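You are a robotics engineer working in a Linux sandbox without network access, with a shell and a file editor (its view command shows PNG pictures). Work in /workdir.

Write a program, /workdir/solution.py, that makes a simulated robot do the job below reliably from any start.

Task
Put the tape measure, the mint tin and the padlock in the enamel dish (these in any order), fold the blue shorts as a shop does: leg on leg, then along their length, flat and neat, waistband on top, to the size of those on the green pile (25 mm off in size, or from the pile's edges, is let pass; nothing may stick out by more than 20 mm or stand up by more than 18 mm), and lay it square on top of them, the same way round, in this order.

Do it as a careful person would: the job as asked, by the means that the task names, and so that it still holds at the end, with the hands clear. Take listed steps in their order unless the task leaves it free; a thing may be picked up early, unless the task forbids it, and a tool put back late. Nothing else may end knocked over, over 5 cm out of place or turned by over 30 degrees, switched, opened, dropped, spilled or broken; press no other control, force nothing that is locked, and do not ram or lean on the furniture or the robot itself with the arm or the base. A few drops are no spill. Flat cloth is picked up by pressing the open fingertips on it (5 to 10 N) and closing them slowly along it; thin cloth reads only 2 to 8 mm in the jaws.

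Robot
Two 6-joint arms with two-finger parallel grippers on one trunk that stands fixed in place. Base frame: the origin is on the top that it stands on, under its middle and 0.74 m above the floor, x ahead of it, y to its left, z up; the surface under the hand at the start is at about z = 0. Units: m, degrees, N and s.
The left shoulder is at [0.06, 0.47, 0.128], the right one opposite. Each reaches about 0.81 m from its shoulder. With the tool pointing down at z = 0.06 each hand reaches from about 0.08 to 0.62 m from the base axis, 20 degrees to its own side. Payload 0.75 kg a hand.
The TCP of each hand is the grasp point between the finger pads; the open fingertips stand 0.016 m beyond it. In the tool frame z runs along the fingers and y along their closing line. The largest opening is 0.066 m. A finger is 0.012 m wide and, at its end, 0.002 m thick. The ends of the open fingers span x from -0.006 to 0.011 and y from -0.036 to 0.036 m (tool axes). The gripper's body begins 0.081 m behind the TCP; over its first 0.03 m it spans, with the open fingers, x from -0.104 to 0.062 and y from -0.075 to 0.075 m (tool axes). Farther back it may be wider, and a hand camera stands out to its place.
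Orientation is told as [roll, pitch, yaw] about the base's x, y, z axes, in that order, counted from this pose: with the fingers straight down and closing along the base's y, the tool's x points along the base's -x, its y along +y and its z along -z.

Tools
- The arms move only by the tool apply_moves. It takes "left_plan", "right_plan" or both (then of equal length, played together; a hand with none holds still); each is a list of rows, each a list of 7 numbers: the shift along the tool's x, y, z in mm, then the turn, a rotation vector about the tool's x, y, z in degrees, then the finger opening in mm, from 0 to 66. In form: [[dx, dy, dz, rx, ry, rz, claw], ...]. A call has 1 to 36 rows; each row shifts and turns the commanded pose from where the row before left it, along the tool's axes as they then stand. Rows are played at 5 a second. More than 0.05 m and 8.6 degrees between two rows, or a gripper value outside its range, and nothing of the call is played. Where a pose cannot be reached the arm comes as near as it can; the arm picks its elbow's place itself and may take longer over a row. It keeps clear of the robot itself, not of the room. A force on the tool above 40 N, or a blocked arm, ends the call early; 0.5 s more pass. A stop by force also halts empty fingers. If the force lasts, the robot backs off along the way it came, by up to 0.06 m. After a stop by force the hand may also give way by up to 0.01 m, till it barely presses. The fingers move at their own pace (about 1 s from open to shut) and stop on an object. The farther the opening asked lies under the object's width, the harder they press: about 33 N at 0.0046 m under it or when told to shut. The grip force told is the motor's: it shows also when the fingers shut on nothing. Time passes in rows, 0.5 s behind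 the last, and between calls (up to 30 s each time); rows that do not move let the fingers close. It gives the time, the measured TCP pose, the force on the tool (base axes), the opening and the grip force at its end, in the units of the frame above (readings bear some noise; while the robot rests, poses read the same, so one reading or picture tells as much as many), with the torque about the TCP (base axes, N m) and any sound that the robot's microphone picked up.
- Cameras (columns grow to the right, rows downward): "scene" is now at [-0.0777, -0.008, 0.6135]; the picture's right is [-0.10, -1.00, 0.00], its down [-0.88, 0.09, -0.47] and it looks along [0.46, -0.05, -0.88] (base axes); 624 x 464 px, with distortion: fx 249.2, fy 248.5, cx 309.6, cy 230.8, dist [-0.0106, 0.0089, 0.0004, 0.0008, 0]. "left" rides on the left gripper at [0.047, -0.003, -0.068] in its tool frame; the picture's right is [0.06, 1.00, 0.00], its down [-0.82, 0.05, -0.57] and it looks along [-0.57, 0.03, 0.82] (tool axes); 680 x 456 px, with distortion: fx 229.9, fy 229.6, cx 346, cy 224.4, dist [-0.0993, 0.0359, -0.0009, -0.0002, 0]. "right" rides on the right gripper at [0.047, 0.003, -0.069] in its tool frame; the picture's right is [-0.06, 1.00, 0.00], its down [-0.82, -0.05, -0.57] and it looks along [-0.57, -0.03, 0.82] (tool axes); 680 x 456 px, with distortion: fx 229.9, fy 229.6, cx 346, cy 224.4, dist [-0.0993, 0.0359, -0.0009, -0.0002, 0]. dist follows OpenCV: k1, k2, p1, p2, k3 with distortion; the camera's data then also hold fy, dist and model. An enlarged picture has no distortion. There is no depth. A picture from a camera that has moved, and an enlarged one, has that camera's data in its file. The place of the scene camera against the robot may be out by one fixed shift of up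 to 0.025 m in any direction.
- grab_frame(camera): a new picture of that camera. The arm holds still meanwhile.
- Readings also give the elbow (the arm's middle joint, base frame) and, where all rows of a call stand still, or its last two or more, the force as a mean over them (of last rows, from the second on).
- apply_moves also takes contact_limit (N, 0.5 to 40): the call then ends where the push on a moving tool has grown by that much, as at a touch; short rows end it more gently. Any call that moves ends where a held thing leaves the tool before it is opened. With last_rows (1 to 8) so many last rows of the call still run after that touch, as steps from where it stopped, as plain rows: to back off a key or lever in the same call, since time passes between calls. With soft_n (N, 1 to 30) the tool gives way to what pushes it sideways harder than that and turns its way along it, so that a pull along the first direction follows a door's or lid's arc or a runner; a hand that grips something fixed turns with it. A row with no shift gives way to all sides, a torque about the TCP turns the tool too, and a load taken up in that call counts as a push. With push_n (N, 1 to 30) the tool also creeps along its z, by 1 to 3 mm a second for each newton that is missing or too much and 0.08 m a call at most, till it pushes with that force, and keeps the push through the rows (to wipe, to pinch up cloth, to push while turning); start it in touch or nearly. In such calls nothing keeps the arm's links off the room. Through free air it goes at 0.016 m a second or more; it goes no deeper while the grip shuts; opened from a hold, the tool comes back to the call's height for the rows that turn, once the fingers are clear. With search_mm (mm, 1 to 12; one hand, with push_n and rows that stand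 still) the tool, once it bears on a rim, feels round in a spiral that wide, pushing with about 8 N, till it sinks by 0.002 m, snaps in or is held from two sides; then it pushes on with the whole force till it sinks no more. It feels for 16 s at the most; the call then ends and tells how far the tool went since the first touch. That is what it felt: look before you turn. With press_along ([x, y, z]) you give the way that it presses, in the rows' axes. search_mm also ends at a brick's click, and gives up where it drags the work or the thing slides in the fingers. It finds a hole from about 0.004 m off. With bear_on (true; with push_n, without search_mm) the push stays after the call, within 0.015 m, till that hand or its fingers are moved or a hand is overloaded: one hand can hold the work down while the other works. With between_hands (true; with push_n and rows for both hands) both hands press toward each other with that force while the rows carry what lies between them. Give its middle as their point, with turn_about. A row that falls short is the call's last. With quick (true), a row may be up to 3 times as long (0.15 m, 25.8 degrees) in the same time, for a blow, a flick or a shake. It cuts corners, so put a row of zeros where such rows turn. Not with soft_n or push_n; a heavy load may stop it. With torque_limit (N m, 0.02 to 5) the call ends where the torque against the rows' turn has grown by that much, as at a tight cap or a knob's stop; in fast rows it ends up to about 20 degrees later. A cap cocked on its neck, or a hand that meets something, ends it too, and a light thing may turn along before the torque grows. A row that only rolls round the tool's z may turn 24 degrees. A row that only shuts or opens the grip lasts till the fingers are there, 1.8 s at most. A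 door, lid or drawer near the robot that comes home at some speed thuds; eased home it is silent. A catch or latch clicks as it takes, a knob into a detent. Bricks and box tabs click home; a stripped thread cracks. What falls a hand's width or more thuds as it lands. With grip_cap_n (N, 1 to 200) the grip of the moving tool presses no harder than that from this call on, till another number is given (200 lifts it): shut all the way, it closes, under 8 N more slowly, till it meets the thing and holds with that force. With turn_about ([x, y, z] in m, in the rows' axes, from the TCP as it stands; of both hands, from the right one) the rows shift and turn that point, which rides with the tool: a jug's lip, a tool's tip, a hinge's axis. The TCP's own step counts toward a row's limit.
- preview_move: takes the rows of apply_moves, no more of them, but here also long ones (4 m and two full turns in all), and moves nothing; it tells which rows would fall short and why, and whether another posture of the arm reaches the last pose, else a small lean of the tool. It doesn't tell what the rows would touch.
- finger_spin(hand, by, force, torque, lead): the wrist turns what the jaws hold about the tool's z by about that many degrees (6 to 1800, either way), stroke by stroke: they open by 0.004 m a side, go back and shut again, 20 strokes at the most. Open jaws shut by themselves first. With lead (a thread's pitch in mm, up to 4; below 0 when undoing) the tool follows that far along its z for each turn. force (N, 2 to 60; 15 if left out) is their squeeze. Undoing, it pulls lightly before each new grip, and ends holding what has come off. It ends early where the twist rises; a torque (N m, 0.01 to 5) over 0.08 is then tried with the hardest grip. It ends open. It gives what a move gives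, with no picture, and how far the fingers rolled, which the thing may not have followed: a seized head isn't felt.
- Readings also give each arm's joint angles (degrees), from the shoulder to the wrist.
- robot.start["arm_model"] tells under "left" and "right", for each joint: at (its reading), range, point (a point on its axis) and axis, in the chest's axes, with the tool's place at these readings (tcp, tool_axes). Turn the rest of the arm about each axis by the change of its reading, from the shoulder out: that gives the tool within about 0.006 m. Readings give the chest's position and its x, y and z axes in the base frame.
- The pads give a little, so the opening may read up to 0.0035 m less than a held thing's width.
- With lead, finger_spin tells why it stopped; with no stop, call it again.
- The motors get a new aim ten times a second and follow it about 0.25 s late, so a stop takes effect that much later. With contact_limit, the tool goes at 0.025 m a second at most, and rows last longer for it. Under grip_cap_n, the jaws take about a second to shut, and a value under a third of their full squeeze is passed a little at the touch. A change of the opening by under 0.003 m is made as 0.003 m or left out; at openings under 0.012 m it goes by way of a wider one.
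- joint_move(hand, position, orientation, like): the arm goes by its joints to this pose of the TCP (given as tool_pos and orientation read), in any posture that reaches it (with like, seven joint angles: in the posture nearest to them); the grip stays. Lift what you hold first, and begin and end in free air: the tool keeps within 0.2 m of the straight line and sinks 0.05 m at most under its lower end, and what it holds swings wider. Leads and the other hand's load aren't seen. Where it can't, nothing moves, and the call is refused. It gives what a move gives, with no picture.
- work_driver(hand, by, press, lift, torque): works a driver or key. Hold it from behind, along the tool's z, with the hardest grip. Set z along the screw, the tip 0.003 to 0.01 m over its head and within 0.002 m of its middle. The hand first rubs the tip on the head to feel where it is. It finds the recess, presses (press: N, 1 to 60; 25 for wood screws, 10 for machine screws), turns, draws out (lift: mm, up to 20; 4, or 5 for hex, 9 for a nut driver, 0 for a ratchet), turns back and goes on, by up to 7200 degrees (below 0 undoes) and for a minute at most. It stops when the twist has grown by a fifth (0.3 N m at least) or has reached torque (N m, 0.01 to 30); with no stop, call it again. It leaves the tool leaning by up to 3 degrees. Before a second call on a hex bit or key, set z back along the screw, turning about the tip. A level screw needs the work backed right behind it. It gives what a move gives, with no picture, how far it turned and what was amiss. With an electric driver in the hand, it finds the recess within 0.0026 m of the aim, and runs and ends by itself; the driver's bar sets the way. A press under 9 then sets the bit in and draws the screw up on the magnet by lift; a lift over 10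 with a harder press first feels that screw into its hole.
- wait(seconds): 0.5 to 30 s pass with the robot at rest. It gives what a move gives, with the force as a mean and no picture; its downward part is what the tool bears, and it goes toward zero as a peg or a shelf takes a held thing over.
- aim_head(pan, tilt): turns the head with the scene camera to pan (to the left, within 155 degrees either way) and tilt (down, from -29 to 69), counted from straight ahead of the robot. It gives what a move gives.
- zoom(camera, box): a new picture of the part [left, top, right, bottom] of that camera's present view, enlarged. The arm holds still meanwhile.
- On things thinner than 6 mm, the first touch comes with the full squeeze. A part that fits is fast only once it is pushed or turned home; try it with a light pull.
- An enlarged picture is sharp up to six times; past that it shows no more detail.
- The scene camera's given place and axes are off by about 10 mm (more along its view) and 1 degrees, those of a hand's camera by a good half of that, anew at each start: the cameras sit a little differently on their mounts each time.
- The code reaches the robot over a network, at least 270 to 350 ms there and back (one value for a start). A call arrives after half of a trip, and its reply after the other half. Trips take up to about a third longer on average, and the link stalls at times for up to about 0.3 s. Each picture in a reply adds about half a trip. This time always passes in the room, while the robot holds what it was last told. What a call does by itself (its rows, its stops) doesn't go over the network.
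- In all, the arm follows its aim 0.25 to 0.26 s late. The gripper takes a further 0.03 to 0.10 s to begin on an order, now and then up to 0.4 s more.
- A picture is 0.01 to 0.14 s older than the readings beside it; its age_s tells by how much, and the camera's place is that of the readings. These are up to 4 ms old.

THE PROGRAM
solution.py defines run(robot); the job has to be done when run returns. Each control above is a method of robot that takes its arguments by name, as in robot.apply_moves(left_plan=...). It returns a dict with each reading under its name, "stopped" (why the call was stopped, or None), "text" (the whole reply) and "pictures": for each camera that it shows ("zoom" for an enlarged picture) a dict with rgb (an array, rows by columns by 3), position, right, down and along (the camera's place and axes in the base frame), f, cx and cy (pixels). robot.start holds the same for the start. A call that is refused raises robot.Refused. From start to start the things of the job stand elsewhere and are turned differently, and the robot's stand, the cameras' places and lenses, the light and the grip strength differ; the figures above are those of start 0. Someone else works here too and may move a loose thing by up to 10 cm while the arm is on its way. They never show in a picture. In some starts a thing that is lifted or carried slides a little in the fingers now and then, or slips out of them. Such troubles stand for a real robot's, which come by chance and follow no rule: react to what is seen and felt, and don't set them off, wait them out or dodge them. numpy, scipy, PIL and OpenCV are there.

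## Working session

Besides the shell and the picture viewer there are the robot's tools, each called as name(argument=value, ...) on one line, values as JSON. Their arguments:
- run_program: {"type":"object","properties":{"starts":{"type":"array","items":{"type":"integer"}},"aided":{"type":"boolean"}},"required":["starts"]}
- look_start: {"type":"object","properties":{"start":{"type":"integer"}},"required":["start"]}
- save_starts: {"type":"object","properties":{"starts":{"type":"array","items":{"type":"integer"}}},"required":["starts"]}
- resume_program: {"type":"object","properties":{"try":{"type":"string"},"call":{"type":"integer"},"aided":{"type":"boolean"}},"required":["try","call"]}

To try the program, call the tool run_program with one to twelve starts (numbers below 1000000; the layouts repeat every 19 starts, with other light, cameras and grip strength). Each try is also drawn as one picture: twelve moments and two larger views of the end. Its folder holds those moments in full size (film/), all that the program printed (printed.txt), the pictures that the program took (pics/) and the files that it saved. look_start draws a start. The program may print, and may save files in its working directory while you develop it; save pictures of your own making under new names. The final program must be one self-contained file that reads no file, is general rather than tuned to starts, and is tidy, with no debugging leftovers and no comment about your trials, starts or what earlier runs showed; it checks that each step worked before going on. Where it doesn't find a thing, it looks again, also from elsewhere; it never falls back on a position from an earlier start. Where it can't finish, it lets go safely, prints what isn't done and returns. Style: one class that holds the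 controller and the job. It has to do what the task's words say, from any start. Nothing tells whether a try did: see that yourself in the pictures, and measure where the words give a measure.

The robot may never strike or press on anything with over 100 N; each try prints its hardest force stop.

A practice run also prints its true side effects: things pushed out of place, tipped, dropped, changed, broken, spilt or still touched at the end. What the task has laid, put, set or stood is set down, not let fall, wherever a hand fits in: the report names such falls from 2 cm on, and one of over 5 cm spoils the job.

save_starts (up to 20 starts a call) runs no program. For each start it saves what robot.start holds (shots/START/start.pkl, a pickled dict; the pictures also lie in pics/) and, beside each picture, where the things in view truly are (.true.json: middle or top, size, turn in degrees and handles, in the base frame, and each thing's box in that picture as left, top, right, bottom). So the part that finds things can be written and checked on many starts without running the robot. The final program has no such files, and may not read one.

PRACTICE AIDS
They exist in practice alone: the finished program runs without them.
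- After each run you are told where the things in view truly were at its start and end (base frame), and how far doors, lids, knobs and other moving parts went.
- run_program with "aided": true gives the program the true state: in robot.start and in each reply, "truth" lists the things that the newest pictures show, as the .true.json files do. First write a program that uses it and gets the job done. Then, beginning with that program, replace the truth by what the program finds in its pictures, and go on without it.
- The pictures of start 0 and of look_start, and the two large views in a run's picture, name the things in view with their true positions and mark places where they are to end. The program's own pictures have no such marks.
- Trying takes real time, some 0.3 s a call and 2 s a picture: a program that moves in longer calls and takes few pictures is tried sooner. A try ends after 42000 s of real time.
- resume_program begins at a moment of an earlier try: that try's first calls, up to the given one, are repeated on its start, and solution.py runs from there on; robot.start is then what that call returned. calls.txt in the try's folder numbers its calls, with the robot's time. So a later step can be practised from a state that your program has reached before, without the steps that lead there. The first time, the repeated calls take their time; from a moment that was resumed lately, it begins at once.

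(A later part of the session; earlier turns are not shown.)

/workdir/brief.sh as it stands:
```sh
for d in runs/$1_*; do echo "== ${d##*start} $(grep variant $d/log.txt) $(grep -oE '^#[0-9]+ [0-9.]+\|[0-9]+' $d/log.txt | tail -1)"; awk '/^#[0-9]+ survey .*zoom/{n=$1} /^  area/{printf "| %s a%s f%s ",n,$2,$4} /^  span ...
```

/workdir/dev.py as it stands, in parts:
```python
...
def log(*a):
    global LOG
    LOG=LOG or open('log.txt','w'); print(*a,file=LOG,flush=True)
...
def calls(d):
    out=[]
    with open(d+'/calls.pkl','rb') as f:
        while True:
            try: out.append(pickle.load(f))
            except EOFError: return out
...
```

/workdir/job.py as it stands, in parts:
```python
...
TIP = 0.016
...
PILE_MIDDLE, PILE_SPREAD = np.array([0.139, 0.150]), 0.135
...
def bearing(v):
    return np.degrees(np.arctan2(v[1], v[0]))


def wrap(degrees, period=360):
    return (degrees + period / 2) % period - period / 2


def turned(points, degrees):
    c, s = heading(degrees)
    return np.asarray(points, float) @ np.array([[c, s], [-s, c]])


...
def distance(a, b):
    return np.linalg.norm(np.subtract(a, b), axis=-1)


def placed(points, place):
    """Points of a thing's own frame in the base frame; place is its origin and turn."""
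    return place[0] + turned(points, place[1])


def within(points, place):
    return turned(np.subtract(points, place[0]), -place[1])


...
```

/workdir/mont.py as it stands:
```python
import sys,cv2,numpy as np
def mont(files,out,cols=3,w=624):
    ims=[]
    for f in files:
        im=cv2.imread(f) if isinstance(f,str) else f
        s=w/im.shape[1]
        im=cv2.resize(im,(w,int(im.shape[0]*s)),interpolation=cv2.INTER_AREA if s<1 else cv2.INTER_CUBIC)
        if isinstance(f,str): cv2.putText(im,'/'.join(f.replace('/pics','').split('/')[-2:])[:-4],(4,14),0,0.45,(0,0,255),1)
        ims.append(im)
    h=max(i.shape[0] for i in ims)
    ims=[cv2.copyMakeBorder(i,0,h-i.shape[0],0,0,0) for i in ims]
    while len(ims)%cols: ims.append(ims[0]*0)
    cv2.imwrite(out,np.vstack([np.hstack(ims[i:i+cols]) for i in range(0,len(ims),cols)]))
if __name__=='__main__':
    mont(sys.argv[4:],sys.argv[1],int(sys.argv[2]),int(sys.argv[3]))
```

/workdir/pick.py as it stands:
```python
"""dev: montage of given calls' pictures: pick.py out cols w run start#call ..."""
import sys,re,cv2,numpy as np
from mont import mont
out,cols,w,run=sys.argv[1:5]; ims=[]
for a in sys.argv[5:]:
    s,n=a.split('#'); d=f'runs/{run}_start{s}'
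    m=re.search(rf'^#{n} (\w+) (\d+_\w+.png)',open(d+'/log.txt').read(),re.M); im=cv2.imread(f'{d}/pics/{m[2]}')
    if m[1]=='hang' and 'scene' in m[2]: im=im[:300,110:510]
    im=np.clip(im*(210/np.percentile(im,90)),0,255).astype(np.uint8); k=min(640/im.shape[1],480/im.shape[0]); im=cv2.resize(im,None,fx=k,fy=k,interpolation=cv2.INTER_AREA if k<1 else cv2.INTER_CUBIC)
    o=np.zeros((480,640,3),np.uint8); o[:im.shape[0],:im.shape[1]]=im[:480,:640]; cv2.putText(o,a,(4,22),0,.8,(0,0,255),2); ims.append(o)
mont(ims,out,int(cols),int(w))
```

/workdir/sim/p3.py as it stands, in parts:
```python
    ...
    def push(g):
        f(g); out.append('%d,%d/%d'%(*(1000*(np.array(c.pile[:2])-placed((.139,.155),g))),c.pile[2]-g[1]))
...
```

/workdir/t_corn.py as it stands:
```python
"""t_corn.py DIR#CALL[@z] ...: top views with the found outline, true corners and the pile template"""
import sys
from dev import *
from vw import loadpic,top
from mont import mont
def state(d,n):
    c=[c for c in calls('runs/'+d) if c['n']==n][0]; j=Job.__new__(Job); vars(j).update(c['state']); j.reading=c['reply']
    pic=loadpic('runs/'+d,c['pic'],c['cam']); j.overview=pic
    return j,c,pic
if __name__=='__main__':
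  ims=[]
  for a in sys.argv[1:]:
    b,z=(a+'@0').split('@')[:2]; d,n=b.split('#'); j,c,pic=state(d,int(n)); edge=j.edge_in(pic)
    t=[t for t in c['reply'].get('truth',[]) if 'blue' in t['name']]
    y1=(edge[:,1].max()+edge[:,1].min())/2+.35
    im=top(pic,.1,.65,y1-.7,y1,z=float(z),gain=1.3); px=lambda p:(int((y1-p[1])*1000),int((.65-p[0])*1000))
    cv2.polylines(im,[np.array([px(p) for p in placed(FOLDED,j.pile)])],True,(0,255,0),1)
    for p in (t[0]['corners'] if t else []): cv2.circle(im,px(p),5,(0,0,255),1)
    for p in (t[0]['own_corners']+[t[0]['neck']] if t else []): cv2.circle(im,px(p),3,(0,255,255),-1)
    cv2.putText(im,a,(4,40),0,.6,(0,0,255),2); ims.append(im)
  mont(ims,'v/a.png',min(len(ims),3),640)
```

View /workdir/v/a.png

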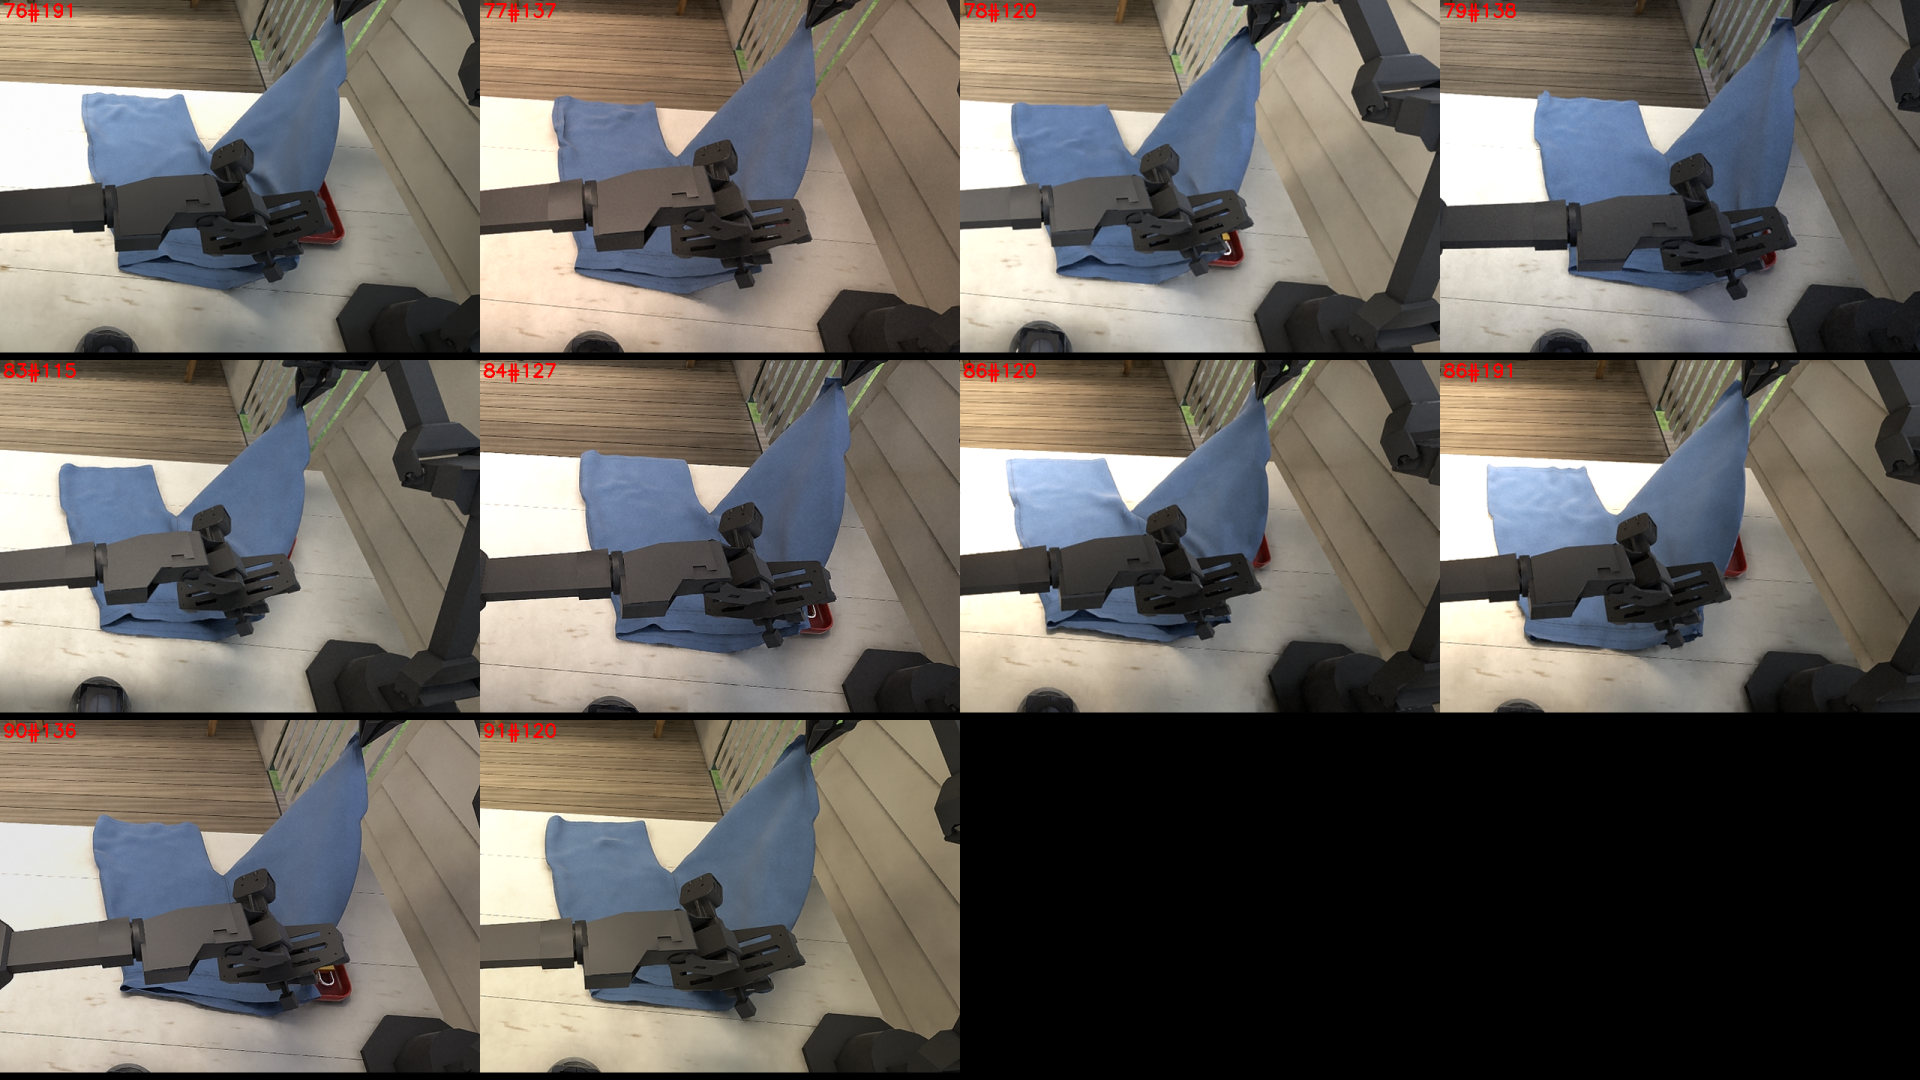

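```bash
cd /workdir && export OMP_NUM_THREADS=1; for s in 76 79 86; do echo == $s; tac runs/033_start$s/log.txt | sed '/side_lane/q' | tac | grep -vE "park|scene.png|profile|settle|pat |seam_ends" | sed -E 's/ +/ /g; s/array//g; s/0\././g; s/\|[0-9]+//; s/[0-9]+_zoom.png//' | sed -E 's/(find_pile).*(, [.0-9]+\))$/\1\2/' | cut -c1-150 | sed -n '4,$p' | head -42; done
```

```text
== 76
#191 survey  ([[.575, -.394, .263], [.611, .088, .004], [.163, -.034, .006], [.129, -.241, .159]], [.133, -.171, .003], .67, .281)
#192 337.1 carry l p=[ .164 -.018 .032] e=[-3. 3. -8.] F=[.6, -3.5, -1.6] w=3.6 
#192 337.1 carry r p=[.558 .064 .037] e=[ . -6. -9.] F=[-2.0, -2.8, 1.0] w=2.4 
#194 339.8 release l p=[ .167 -.014 .028] e=[-3. 4. -7.] F=[.9, -3.5, -1.5] w=15.6 
#194 339.8 release r p=[.559 .081 .026] e=[ 3. -5. -7.] F=[.8, 1.6, 1.0] w=16.4 
#200 survey  ([[.607, .098, .017], [.613, .097, .004], [.162, -.032, .006], [.149, -.009, .012]], [.135, -.171, .002], .47, .033)
 area .48 flat .259 strip .011
#201 <lambda>  ([[.607, .098, .017], [.613, .097, .004], [.162, -.032, .006], [.149, -.009, .012]], [.135, -.171, .002], .47, .033)
#202 356.1 push_pile l p=[.427 .76 .02 ] e=[-2. 1. -3.] F=[.0, 1.3, 1.0] w=65.6 
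#203 36.7 push_pile l p=[.409 .504 .034] e=[ -6. -3. -1.] F=[-.2, -.8, -1.0] w=65.6 
#206 <lambda>  ([[.607, .098, .017], [.613, .097, .004], [.162, -.032, .006], [.149, -.009, .012]], [.135, -.171, .002], .47, .033)
 > slide_pile [] .00742233039465096
#208 survey  ([[.607, .098, .017], [.613, .097, .004], [.162, -.032, .006], [.149, -.009, .012]], [.135, -.171, .002], .47, .033)
 area .48 flat .259 strip .011
== strip (([ .1416, -.1932]), -.5528218606010107) .011 pile (([.1809, .1908]), -1.04823694872849)
#209 371.2 pinch l p=[.41 .066 .019] e=[ 2. 4. -2.] F=[-.7, 2.2, 11.9] w=49.8 
#209 371.2 pinch r p=[ .399 -.189 .02 ] e=[ 1. -4. -1.] F=[-.1, .7, 3.7] w=4.4 
#210 373.2 pinch l p=[.41 .052 .023] e=[3. 4. 2.] F=[-3.2, 4.4, 8.1] w=3.4 
#210 373.2 pinch r p=[ .401 -.179 .02 ] e=[ 2. -7. -1.] F=[-3.2, -5.4, 1.7] w=6.8 
#211 376.3 carry l p=[.33 .057 .331] e=[ 2. -2. -14.] F=[-2.0, 2.0, -4.1] w=3.2 
#211 376.3 carry r p=[ .321 -.18 .33 ] e=[ 1. -. -15.] F=[-.2, .9, -3.2] w=2.8 
#212 snap  ([[.387, .094, .139], [.334, .095, .119], [.317, -.039, .072], [.254, -.02, .09]], [.283, -.185, .082], .13, .331)
#213 38.5 carry l p=[.226 .436 .346] e=[ 2. -1. -.] F=[1.8, -.7, 1.1] w=3.2 
#213 38.5 carry r p=[.18 .192 .321] e=[ -1. -1. -2.] F=[-1.3, -6.5, -4.1] w=2.8 
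#214 snap  ([[.307, .467, .159], [.237, .483, .135], [.204, .36, .078], [.145, .382, .097]], [.153, .217, .079], .13, .345)
#215 383.3 carry l p=[.293 .424 .199] e=[-. -. 2.] F=[-1.0, -1.5, 1.0] w=3.2 
#215 383.3 carry r p=[.247 .181 .2 ] e=[-3. -3. -9.] F=[.4, 3.9, 1.2] w=2.8 
#216 snap  ([[.337, .441, .033], [.249, .453, .001], [.197, .329, .006], [.127, .364, .002]], [.155, .2, .001], .21, .197)
#217 386.2 carry l p=[.459 .394 .087] e=[-7. . -5.] F=[-4.8, -.9, -.1] w=3.2 
#217 386.2 carry r p=[.408 .152 .078] e=[-12. -2. -15.] F=[-5.2, -5.9, -.2] w=2.8 
#218 snap  ([[.33, .449, .033], [.296, .466, .031], [.191, .36, .025], [.192, .364, .037]], [.163, .193, .03], .3, .085)
#220 394.5 release l p=[.486 .39 .065] e=[-6. -. -5.] F=[.8, 1.2, -.8] w=16.2 
#220 394.5 release r p=[.446 .149 .062] e=[ -7. -2. -13.] F=[-.7, -.2, 1.1] w=16.0 
#225 overhang  ([[.342, .454, .033], [.321, .469, .036], [.214, .358, .047], [.217, .367, .054]], [.185, .192, .039], .3, .073)
== overhang [ .0046 -.0006 .0107 -.0148]
 setback landed
#237 <lambda>  ([[.342, .454, .033], [.321, .469, .036], [.214, .358, .047], [.217, .367, .054]], [.185, .192, .039], .3, .073)
#238 426.3 push_pile l p=[.301 .14 .019] e=[-4. -1. -4.] F=[-.4, .3, .8] w=66.0 
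#239 43.3 push_pile l p=[.46 .308 .038] e=[-5. 5. -6.] F=[-3.8, 2.5, .1] w=66.0 
#242 <lambda>  ([[.296, .593, .033], [.271, .595, .036], [.231, .446, .047], [.229, .456, .054]], [.286, .287, .039], .3, .073)
#243 44.8 push_pile l p=[.41 .674 .021] e=[-3. 2. -2.] F=[1.1, .1, .4] w=66.0 
#244 443.0 push_pile l p=[.46 .691 .038] e=[-2. -4. -7.] F=[-4.7, -3.8, -.2] w=66.0 
== 79
#138 survey  ([[.571, -.365, .267], [.609, .082, .009], [.156, -.01, .014], [.126, -.252, .153]], [.132, -.182, .003], .69, .277)
#139 248.8 carry l p=[ .161 -.009 .034] e=[-4. 1. -7.] F=[.5, -4.4, -1.2] w=4.4 
#139 248.8 carry r p=[.563 .057 .036] e=[ -2. -7. -11.] F=[-5.5, -6.5, .4] w=1.3 
#141 251.7 release l p=[ .163 -.006 .031] e=[-5. -2. -3.] F=[-.7, -.6, -.1] w=15.5 
#141 251.7 release r p=[.566 .077 .03 ] e=[-. -5. -4.] F=[-.8, -1.8, 1.7] w=16.4 
#147 survey  ([[.625, .093, .01], [.612, .104, -.001], [.158, .039, .013], [.155, .027, .027]], [.127, -.138, .008], .49, .032)
 area .49 flat .265 strip .018
#148 <lambda>  ([[.625, .093, .01], [.612, .104, -.001], [.158, .039, .013], [.155, .027, .027]], [.127, -.138, .008], .49, .032)
#149 267.9 push_pile l p=[.366 .764 .021] e=[-3. -. -2.] F=[.9, .7, 3.9] w=65.9 
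#150 272.6 push_pile l p=[.394 .508 .039] e=[-5. -4. -5.] F=[-3.2, -1.7, .0] w=65.9 
#153 <lambda>  ([[.625, .093, .01], [.612, .104, -.001], [.158, .039, .013], [.155, .027, .027]], [.127, -.138, .008], .49, .032)
 > slide_pile [] .01990928910371897
#155 survey  ([[.625, .093, .01], [.612, .104, -.001], [.158, .039, .013], [.155, .027, .027]], [.127, -.138, .008], .49, .032)
 area .49 flat .265 strip .018
== strip (([ .1323, -.1467]), -4.8359636661995555) .018 pile (([.1613, .2027]), -1.527988458888812)
#156 282.7 pinch l p=[.419 .09 .022] e=[2. 3. 2.] F=[.2, 1.0, 9.9] w=5.2 
#156 282.7 pinch r p=[ .391 -.162 .02 ] e=[ 2. -3. -1.] F=[.9, .4, 1.3] w=39.9 
#157 285.1 pinch l p=[.418 .079 .025] e=[2. 5. 5.] F=[-3.0, 4.8, 8.1] w=6.5 
#157 285.1 pinch r p=[ .394 -.151 .018] e=[ 4. -4. -3.] F=[-2.4, -4.0, 9.6] w=8.0 
#158 288.2 carry l p=[.337 .091 .337] e=[-2. -. -8.] F=[-3.7, 3.9, -4.2] w=3.4 
#158 288.2 carry r p=[ .314 -.142 .333] e=[ 3. 3. -12.] F=[-.7, .8, -3.4] w=3.6 
#159 snap  ([[.377, .105, .121], [.339, .116, .129], [.329, .016, .079], [.265, .005, .091]], [.312, -.156, .09], .13, .335)
#160 292.4 carry l p=[.206 .447 .341] e=[-. -4. .] F=[1.1, -3.6, .5] w=3.4 
#160 292.4 carry r p=[.165 .21 .318] e=[ 2. 2. -19.] F=[-.8, -4.0, -4.5] w=3.4 
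#161 snap  ([[.233, .481, .127], [.195, .492, .138], [.173, .402, .075], [.115, .389, .093]], [.158, .229, .071], .14, .333)
#162 295.4 carry l p=[.272 .434 .199] e=[-4. -3. 2.] F=[-.3, -3.5, 1.1] w=3.4 
#162 295.4 carry r p=[.228 .201 .199] e=[-4. 3. -9.] F=[-.4, 2.1, -.8] w=3.4 
#163 snap  ([[.25, .448, .014], [.237, .466, .009], [.176, .378, .001], [.107, .366, .004]], [.159, .211, .012], .2, .196)
#164 298.5 carry l p=[.44 .404 .087] e=[-8. -1. -5.] F=[-4.8, -1.5, -.4] w=3.4 
#164 298.5 carry r p=[.388 .171 .083] e=[-14. 4. -1.] F=[-1.6, .7, -.1] w=3.4 
#165 snap  ([[.27, .449, .033], [.266, .458, .045], [.168, .379, .031], [.173, .359, .061]], [.151, .205, .028], .3, .082)
#167 306.4 release l p=[.469 .402 .065] e=[-7. -2. -5.] F=[-3.7, -.5, .9] w=16.4 
#167 306.4 release r p=[.43 .159 .057] e=[ -5. 1. -13.] F=[-4.1, -5.6, .5] w=14.3 
#172 overhang  ([[.284, .451, .034], [.29, .457, .045], [.192, .375, .047], [.2, .355, .063]], [.174, .198, .034], .3, .064)
== overhang [ .005 .0054 .0091 -.0269]
#192 overhang  ([[.284, .451, .034], [.29, .457, .045], [.192, .374, .047], [.2, .354, .063]], [.174, .198, .034], .31, .064)
== patted [ .0046 .0065 .0092 -.0269]
 setback landed
#196 <lambda>  ([[.284, .451, .034], [.29, .457, .045], [.192, .374, .047], [.2, .354, .063]], [.174, .198, .034], .31, .064)
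#197 361.5 push_pile l p=[.313 .133 .021] e=[-4. -1. -2.] F=[.7, -.3, 1.9] w=65.9 
#198 365.5 push_pile l p=[.397 .351 .039] e=[-3. 5. -5.] F=[-3.3, 1.5, .5] w=65.9 
#201 <lambda>  ([[.263, .637, .034], [.267, .645, .045], [.197, .538, .047], [.21, .52, .062]], [.231, .364, .034], .3, .064)
== 86
#191 survey  ([[.604, .104, .014], [.571, -.371, .262], [.136, -.259, .121], [.158, -.012, .015]], [.146, -.192, .012], .69, .289)
#192 383.4 carry l p=[ .168 -.02 .031] e=[-1. 3. -8.] F=[1.1, -3.4, -1.8] w=2.9 
#192 383.4 carry r p=[.55 .07 .035] e=[ -1. -6. -12.] F=[-6.8, -7.0, 1.5] w=2.2 
#194 386.4 release l p=[ .168 -.016 .029] e=[-2. 3. -7.] F=[.5, .1, .1] w=15.8 
#194 386.4 release r p=[.552 .088 .026] e=[ . -4. -9.] F=[-.5, -.1, 1.6] w=16.1 
#200 survey  ([[.604, .139, .016], [.596, .108, .033], [.157, -.034, .031], [.155, -.005, .01]], [.155, -.157, .026], .5, .039)
 area .51 flat .244 strip .010
#201 <lambda>  ([[.604, .139, .016], [.596, .108, .033], [.157, -.034, .031], [.155, -.005, .01]], [.155, -.157, .026], .5, .039)
#203 403.6 push_pile l p=[.41 .766 .02 ] e=[-2. 3. -3.] F=[.6, .3, 1.1] w=65.6 
#204 408.3 push_pile l p=[.397 .507 .036] e=[-9. -3. -9.] F=[-1.5, -.7, -1.9] w=65.6 
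#207 <lambda>  ([[.604, .139, .016], [.596, .108, .033], [.157, -.034, .031], [.155, -.005, .01]], [.155, -.157, .026], .5, .039)
 > slide_pile [] .0077020500782027735
#209 survey  ([[.604, .139, .016], [.596, .108, .033], [.157, -.034, .031], [.155, -.005, .01]], [.155, -.157, .026], .5, .039)
 area .51 flat .244 strip .010
== strip (([ .1567, -.1878]), 2.5325991117609337) .01 pile (([.1738, .198 ]), -1.240718657736378)
#210 418.7 pinch l p=[.405 .091 .019] e=[ . 5. -2.] F=[1.1, -.5, 3.6] w=52.6 
#210 418.7 pinch r p=[ .419 -.178 .018] e=[ 3. -4. -2.] F=[-.1, -.7, 8.6] w=39.8 
#211 42.6 pinch l p=[.405 .079 .022] e=[-. 5. 1.] F=[-4.0, 4.9, 1.2] w=4.0 
#211 42.6 pinch r p=[ .417 -.167 .019] e=[ 2. -6. -2.] F=[-4.4, -5.9, 7.4] w=4.6 
#212 423.8 carry l p=[.326 .081 .335] e=[ -. 2. -1.] F=[-3.5, 4.9, -5.0] w=3.3 
#212 423.8 carry r p=[ .341 -.172 .333] e=[ 4. 2. -12.] F=[.7, 1.2, -3.2] w=2.2 
#213 snap  ([[.315, .133, .142], [.358, .108, .14], [.267, -.031, .092], [.355, -.004, .075]], [.316, -.144, .064], .13, .332)
#214 428.1 carry l p=[.241 .456 .344] e=[1. 1. 2.] F=[.1, -.3, .6] w=3.3 
#214 428.1 carry r p=[.196 .197 .32 ] e=[ 2. -1. -17.] F=[-1.1, -6.8, -4.0] w=2.2 
#215 snap  ([[.245, .516, .151], [.281, .483, .149], [.163, .375, .092], [.256, .381, .077]], [.185, .255, .057], .12, .34)
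#216 431.1 carry l p=[.308 .444 .198] e=[-1. 1. 1.] F=[1.0, .6, .9] w=3.3 
#216 431.1 carry r p=[.262 .186 .198] e=[-. -1. -8.] F=[-.5, -1.4, -1.6] w=2.2 
#217 snap  ([[.291, .493, .013], [.312, .461, .033], [.13, .369, .007], [.226, .377, .04]], [.178, .244, .006], .22, .197)
#218 433.9 carry l p=[.454 .418 .088] e=[-8. 3. -4.] F=[-3.8, -.1, -.8] w=3.3 
#218 433.9 carry r p=[.407 .159 .079] e=[ -7. -2. -13.] F=[-4.8, -6.5, -.1] w=2.2 
#219 snap  ([[.301, .505, .038], [.313, .463, .033], [.196, .36, .06], [.264, .368, .038]], [.168, .244, .047], .31, .087)
#221 442.8 release l p=[.482 .413 .064] e=[-7. 5. -5.] F=[-.1, .2, .0] w=16.3 
#221 442.8 release r p=[.437 .156 .061] e=[ -3. -2. -13.] F=[.5, 1.4, 1.9] w=16.3 
#226 overhang  ([[.325, .506, .038], [.33, .464, .033], [.219, .357, .067], [.28, .36, .038]], [.18, .245, .056], .32, .084)
== overhang [-.003 .0024 .0043 .0065]
 setback landed
#238 <lambda>  ([[.325, .506, .038], [.33, .464, .033], [.219, .357, .067], [.28, .36, .038]], [.18, .245, .056], .32, .084)
#239 475.5 push_pile l p=[.291 .15 .021] e=[-1. -. -2.] F=[-.5, -.2, 1.9] w=65.8 
#240 479.1 push_pile l p=[.272 .271 .036] e=[-1. 7. -9.] F=[-.7, 1.8, -2.4] w=65.8 
#243 <lambda>  ([[.397, .612, .038], [.392, .57, .033], [.26, .491, .067], [.32, .48, .038]], [.197, .391, .055], .32, .084)
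 > slide_pile [] .01513288357825252
STOP landed
```

```bash
cd /workdir && export OMP_NUM_THREADS=1; python pick.py v/a.png 4 490 033 76#186 76#200 76#212 76#225 79#133 79#147 79#159 79#172 86#186 86#200 86#213 86#226
```

```text
(no output)
```

View /workdir/v/a.png

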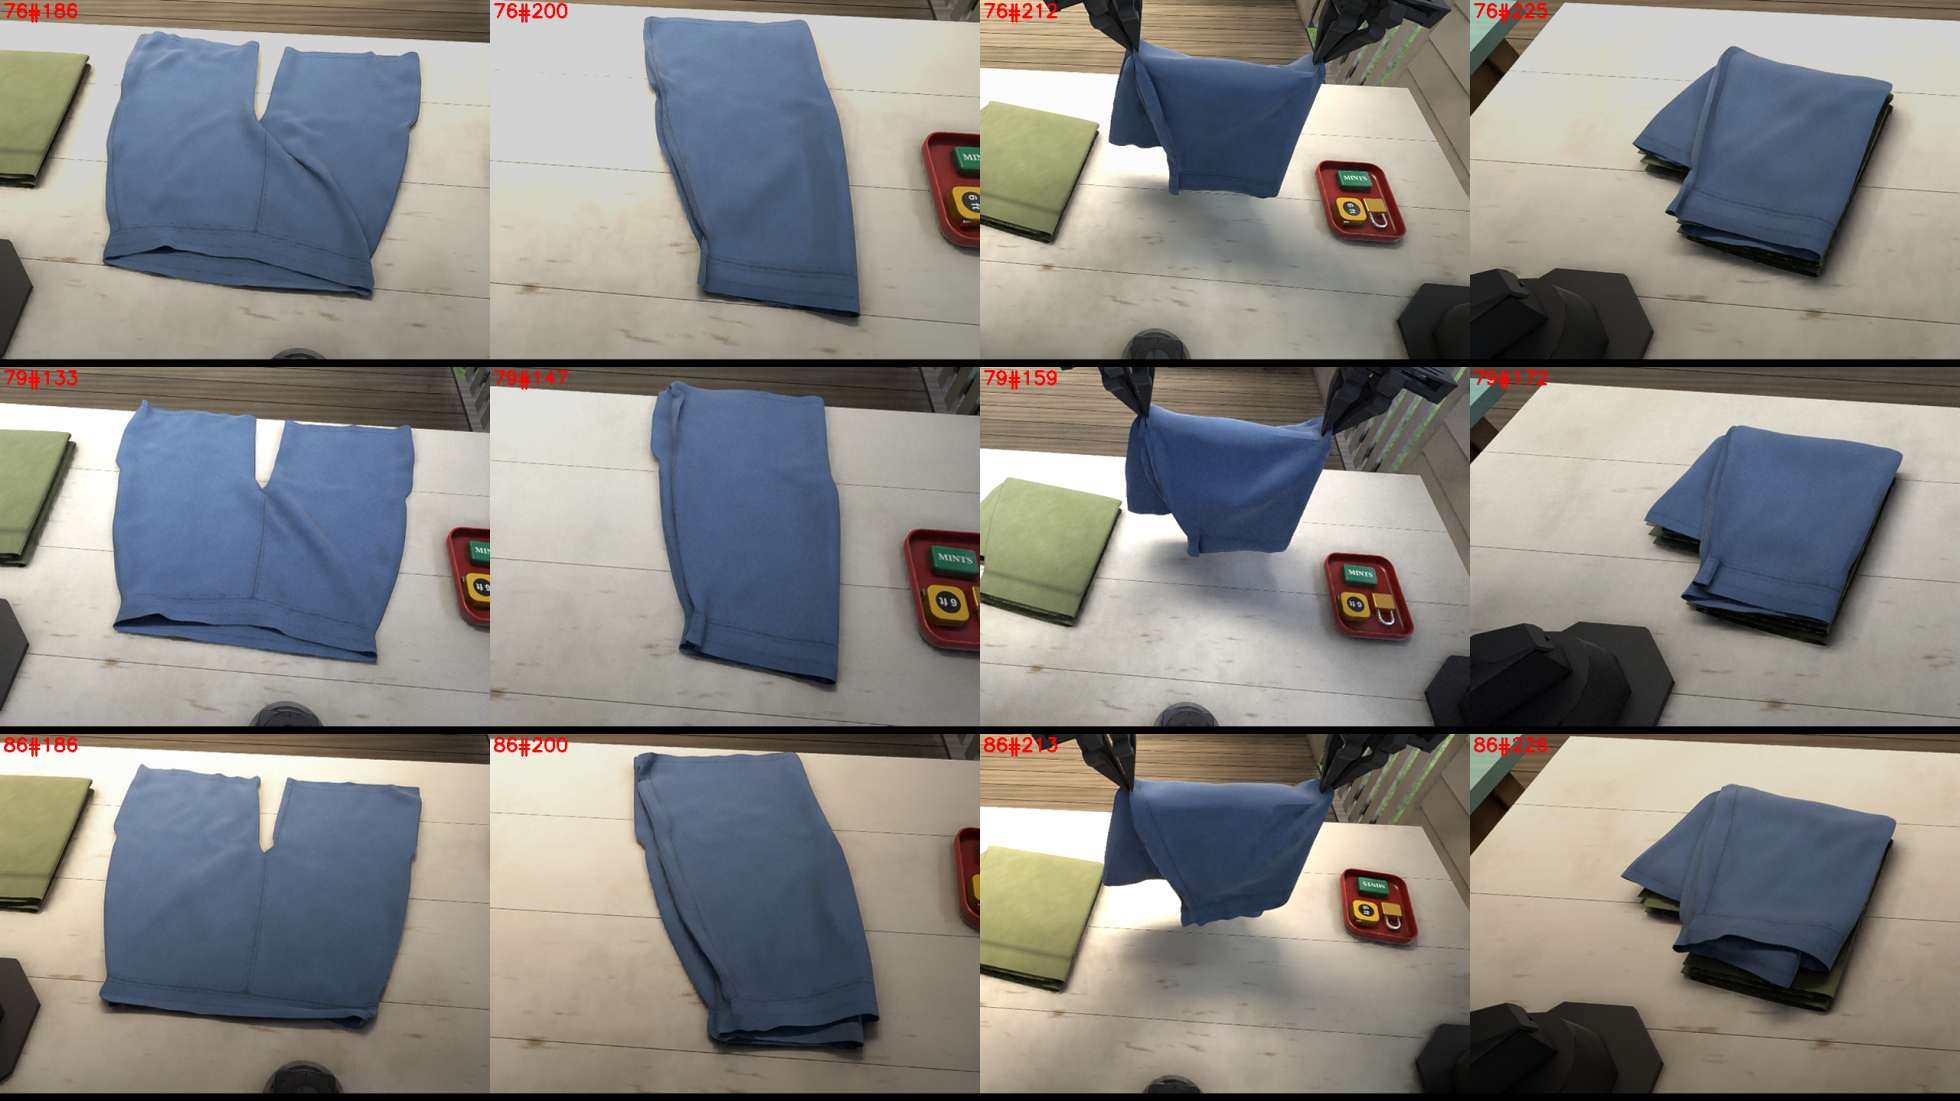

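```bash
cd /workdir && export OMP_NUM_THREADS=1; python t_corn.py 033_start76#225@0.045 033_start79#172@0.045 033_start86#226@0.045; cp v/a.png v/b.png; python - <<'E'
import cv2,numpy as np,re
rows=[]
for s in (76,79,86):
    ps=[l.split()[2] for l in open(f'runs/033_start{s}/log.txt') if re.match(r'#\d+ profile \d+_zoom',l)]
    ims=[cv2.imread(f'runs/033_start{s}/pics/{p}')[40:260][::-1,::-1] for p in ps]
    rows.append(np.vstack([cv2.resize(np.clip(255*(i/255.)**.75,0,255).astype(np.uint8),(640,int(220*640/i.shape[1]))) for i in ims]))
cv2.imwrite('v/a.png',np.vstack([cv2.imread('v/b.png')[80:480],np.hstack(rows)]))
E
cat > t_pl.py <<'E'
import sys,glob
from dev import *
for d in sorted(glob.glob(f'runs/{sys.argv[1]}_*')):
    who={int(l.split()[0][1:]):l.split()[2] for l in open(d+'/log.txt') if l[0]=='#'}; out=[]; last=None
    for c in calls(d):
        if who.get(c['n'])=='push_pile':
            out.append('P%d'%c['n']+('STOP' if c['reply']['stopped'] else 'SHORT' if 'out of reach' in c['reply']['text'] else ''))
        t=[t for t in c['reply'].get('truth',[]) if 'green' in t['name'] and t['centre'][2]>.016]
        if t:
            p='(%d %d %d)'%(1000*t[0]['centre'][0],1000*t[0]['centre'][1],t[0]['yaw']-90)
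            if p!=last: out.append(p); last=p
    print(d[-2:],*out)
E
python t_pl.py 033
```

```text
76 (416 495 17) P110 P111 (395 585 1) P202 P203 (349 325 -10) P238 P239 (366 483 19) P243 P244 (367 479 17) P248 P249 (373 493 21) P253 P254 (375 486 18)
77 (350 453 18) P75 P76 (341 584 -2) P179 P180 (322 448 9) P184 P185 (321 458 12) P189 P190 (322 442 10) P194 P195 (325 451 6)
78 (366 449 11) P72 P73 (359 584 3) P148 P149 (354 458 11)
79 (343 541 12) P75 P76 (357 594 3) P149 P150 (328 333 -9) P197 P198 (340 538 8)
80 (396 553 -13) P72 P73 (402 591 -4) P167 P168 (392 548 -10)
82 (372 485 7) P72 P73 (364 594 0) P157 P158 (367 496 4)
83 (347 385 7) P72 P73 (352 590 3) P170 P171 (341 383 5)
84 (354 567 -6) P138 P139 (283 342 -14) P143 P144 (289 349 -9) P148 P149 (286 342 -12) P153 P154 (288 349 -8) P162 P163 (361 568 -9)
86 (362 445 -20) P75 P76 (386 585 2) P203 P204 (339 330 -7) P239 P240 (371 437 -20)
88 (340 474 20) P72 P73 (332 594 6) P158 P159 (336 480 20)
90 (360 544 2) P72 P73 (360 595 2) P163 P164 (355 545 0)
91 (334 439 12) P72 P73 (341 588 3) P150 P151 P155 P156 (324 439 11)
```

View /workdir/v/a.png

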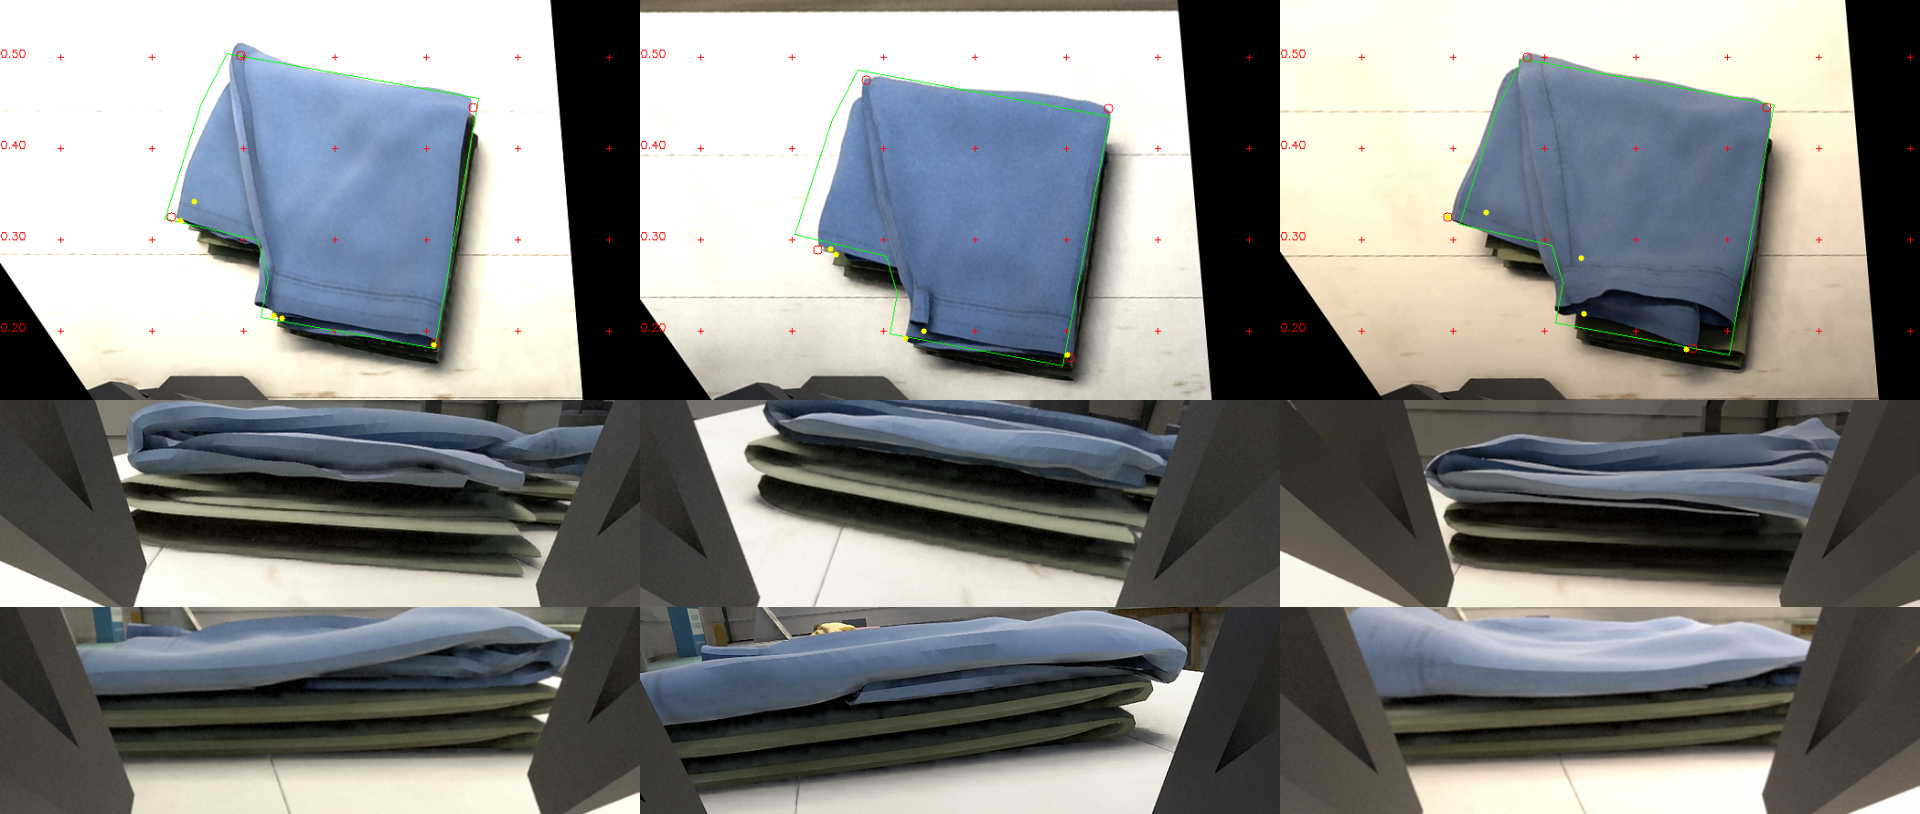

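```bash
cd /workdir && export OMP_NUM_THREADS=1; cat > t_pl2.py <<'E'
import sys,glob
from dev import *
def rows(c,prev,h='left'):
    p,R=prev['aim'][h]; out=[]
    for r in c['kw'][h+'_plan']:
        p=p+R@np.array(r[:3])/1000; R=R@Rot.from_rotvec(r[3:6],degrees=True).as_matrix(); out.append((p,R))
    return out
D=[]
for d in sorted(sum([glob.glob(f'runs/{a}_*') for a in sys.argv[1:]],[])):
    who={int(l.split()[0][1:]):l.split()[2] for l in open(d+'/log.txt') if l[0]=='#'}; C=calls(d)
    def low(c): return [(np.array(t['centre'][:2])-turned((.139,.1585),t['yaw']-90),t['yaw']-90) for t in c['reply'].get('truth',[]) if 'green' in t['name'] and t['centre'][2]<.016 and t['centre'][1]<.8]
    for i,c in enumerate(C):
        if who.get(c['n']) in('push_pile','<lambda>','lab') and c['name']=='apply_moves' and C[i-1]['name']=='apply_moves' and C[i-1]['aim']['left'][0][2]<.026:
            a=next(low(x)[0] for x in C[i::-1] if low(x)); b=next(low(x)[0] for x in C[i:] if low(x))
            P=rows(c,C[i-1]); k=max(n for n,(p,R) in enumerate(P) if p[2]<.028); t0,t1=[(p+TIP*R[:,2])[:2] for p,R in(P[1],P[k])]
            s0,s1=within(t0,a),within(t1,b); m=placed(PILE_MIDDLE,b)-placed(PILE_MIDDLE,a); nb=90 if s0[1]<.1 else -97
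            y0,y1=[wrap(bearing(R[:2,2])-nb) for p,R in(P[1],P[k])]
            print(d[5:],c['n'],'spot',(s0*1000).round(),(s1*1000).round(),'yaw %d>%d hand %d>%d'%(a[1],b[1],y0,y1),'len %d tipdir %d middir %d'%(1000*distance(t0,t1),wrap(bearing(t1-t0)-nb),wrap(bearing(m)-nb)))
            D.append((a,b,[((p+TIP*R[:,2])[:2],R[:2,1]) for p,R in [C[i-1]['aim']['left']]+P[:k+1]]))
pickle.dump(D,open('v/push.pkl','wb'))
E
python t_pl2.py 026 029 032 033 | awk '{l=$(NF-4); if(l>50) print}'
```

```text
026_start0 25 spot [ 107. -110.] [ 47. -11.] yaw -7>-7 hand 15>1 len 116 tipdir 24 middir -90
026_start0 32 spot [189. 412.] [ 78. 338.] yaw 24>24 hand -1>19 len 134 tipdir -25 middir 97
026_start10 22 spot [ 131. -160.] [202.  -6.] yaw 2>2 hand -21>-1 len 170 tipdir -22 middir -90
026_start10 29 spot [107. 457.] [221. 324.] yaw -27>-27 hand 9>-14 len 175 tipdir 20 middir 97
026_start18 22 spot [  93. -157.] [ 85. -13.] yaw -5>-5 hand 9>0 len 144 tipdir -2 middir -90
026_start18 29 spot [194. 445.] [114. 329.] yaw 16>16 hand 2>16 len 141 tipdir -11 middir 97
026_start4 22 spot [134. 440.] [128. 309.] yaw -3>-3 hand -7>-2 len 131 tipdir 1 middir 97
026_start4 29 spot [ 133. -137.] [92. -2.] yaw -17>-17 hand -2>-14 len 141 tipdir 0 middir -90
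026_start5 22 spot [106. 433.] [190. 303.] yaw -4>-4 hand 13>-2 len 155 tipdir 36 middir 97
026_start5 29 spot [ 126. -135.] [163.  -6.] yaw 5>5 hand -2>6 len 134 tipdir -10 middir -90
026_start7 22 spot [ 101. -212.] [106. -12.] yaw 1>1 hand 5>0 len 199 tipdir 0 middir -90
026_start7 29 spot [206. 505.] [143. 320.] yaw 13>13 hand 7>12 len 195 tipdir 1 middir 97
029_start62 160 spot [ 105. -284.] [166.  -0.] yaw 5>5 hand -13>6 len 289 tipdir -7 middir -90
032_start62 141 spot [ 32. 566.] [146. 311.] yaw -12>-12 hand 6>-10 len 279 tipdir 19 middir 97
033_start76 111 spot [208. -89.] [109.  -6.] yaw 0>0 hand 16>0 len 130 tipdir 49 middir -90
033_start76 203 spot [131. 568.] [158. 308.] yaw -11>-11 hand 0>-10 len 261 tipdir 1 middir 97
033_start76 239 spot [ -16. -115.] [172.   3.] yaw 18>18 hand -12>15 len 222 tipdir -39 middir -90
033_start76 249 spot [25.  2.] [79.  0.] yaw 19>19 hand 14>24 len 54 tipdir -72 middir -90
033_start77 76 spot [ 141. -151.] [91. -6.] yaw -4>-4 hand 16>0 len 152 tipdir 15 middir -90
033_start77 180 spot [192. 439.] [129. 306.] yaw 8>8 hand -3>8 len 146 tipdir -10 middir 97
033_start77 185 spot [212. -14.] [265.  -1.] yaw 11>11 hand 7>18 len 54 tipdir -65 middir -90
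033_start77 195 spot [ 58. -14.] [112. -16.] yaw 5>5 hand 7>18 len 54 tipdir -87 middir -90
033_start78 73 spot [ 129. -137.] [104.  -0.] yaw 2>2 hand 8>0 len 138 tipdir 12 middir -90
033_start78 149 spot [176. 438.] [135. 305.] yaw 10>10 hand 0>8 len 139 tipdir 0 middir 97
033_start79 76 spot [ 52. -60.] [46.  1.] yaw 3>3 hand 9>2 len 61 tipdir 9 middir -90
033_start79 150 spot [102. 559.] [166. 307.] yaw -10>-10 hand 1>-10 len 260 tipdir 11 middir 97
033_start79 198 spot [  81. -213.] [175.   1.] yaw 6>6 hand -11>9 len 233 tipdir -17 middir -90
033_start80 73 spot [191. -55.] [192.  -2.] yaw -7>-7 hand -14>-9 len 52 tipdir -8 middir -90
033_start80 168 spot [194. 349.] [218. 300.] yaw -13>-13 hand -5>-14 len 54 tipdir 20 middir 97
033_start82 73 spot [ 141. -113.] [115.  -6.] yaw 0>0 hand 5>0 len 110 tipdir 13 middir -90
033_start82 158 spot [138. 398.] [122. 295.] yaw 4>4 hand 0>4 len 104 tipdir 2 middir 97
033_start83 73 spot [  97. -210.] [106.  -5.] yaw 3>3 hand 5>0 len 204 tipdir 0 middir -90
033_start83 171 spot [176. 505.] [143. 304.] yaw 4>4 hand 1>5 len 203 tipdir 1 middir 97
033_start84 139 spot [108. 540.] [171. 312.] yaw -16>-16 hand -8>-11 len 236 tipdir 6 middir 97
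033_start84 144 spot [210. -13.] [290.  -2.] yaw -13>-13 hand -15>0 len 80 tipdir -95 middir -90
033_start84 149 spot [221. 309.] [279. 308.] yaw -15>-15 hand -12>-22 len 57 tipdir 81 middir 97
033_start84 154 spot [215. -11.] [290.  -2.] yaw -13>-13 hand -13>0 len 75 tipdir -96 middir -90
033_start84 163 spot [  87. -224.] [121.   2.] yaw -11>-11 hand -11>-9 len 228 tipdir -19 middir -90
033_start86 76 spot [ 114. -164.] [180.  -7.] yaw 0>0 hand -21>0 len 170 tipdir -22 middir -90
033_start86 204 spot [138. 565.] [165. 304.] yaw -9>-9 hand 0>-9 len 261 tipdir 3 middir 97
033_start86 240 spot [ 163. -101.] [110.  10.] yaw -21>-21 hand -10>-21 len 122 tipdir 4 middir -90
033_start88 73 spot [  84. -131.] [65.  0.] yaw 5>5 hand 17>3 len 133 tipdir 13 middir -90
033_start88 159 spot [185. 430.] [120. 318.] yaw 19>19 hand 5>17 len 129 tipdir -4 middir 97
033_start91 73 spot [  84. -159.] [91. -2.] yaw 2>2 hand 8>0 len 157 tipdir 0 middir -90
033_start91 151 spot [  18. -481.] [ 224. -142.] yaw 2>2 hand -47>-16 len 396 tipdir -29 middir -90
033_start91 156 spot [198. 444.] [141. 306.] yaw 9>9 hand 0>9 len 149 tipdir -6 middir 97
```

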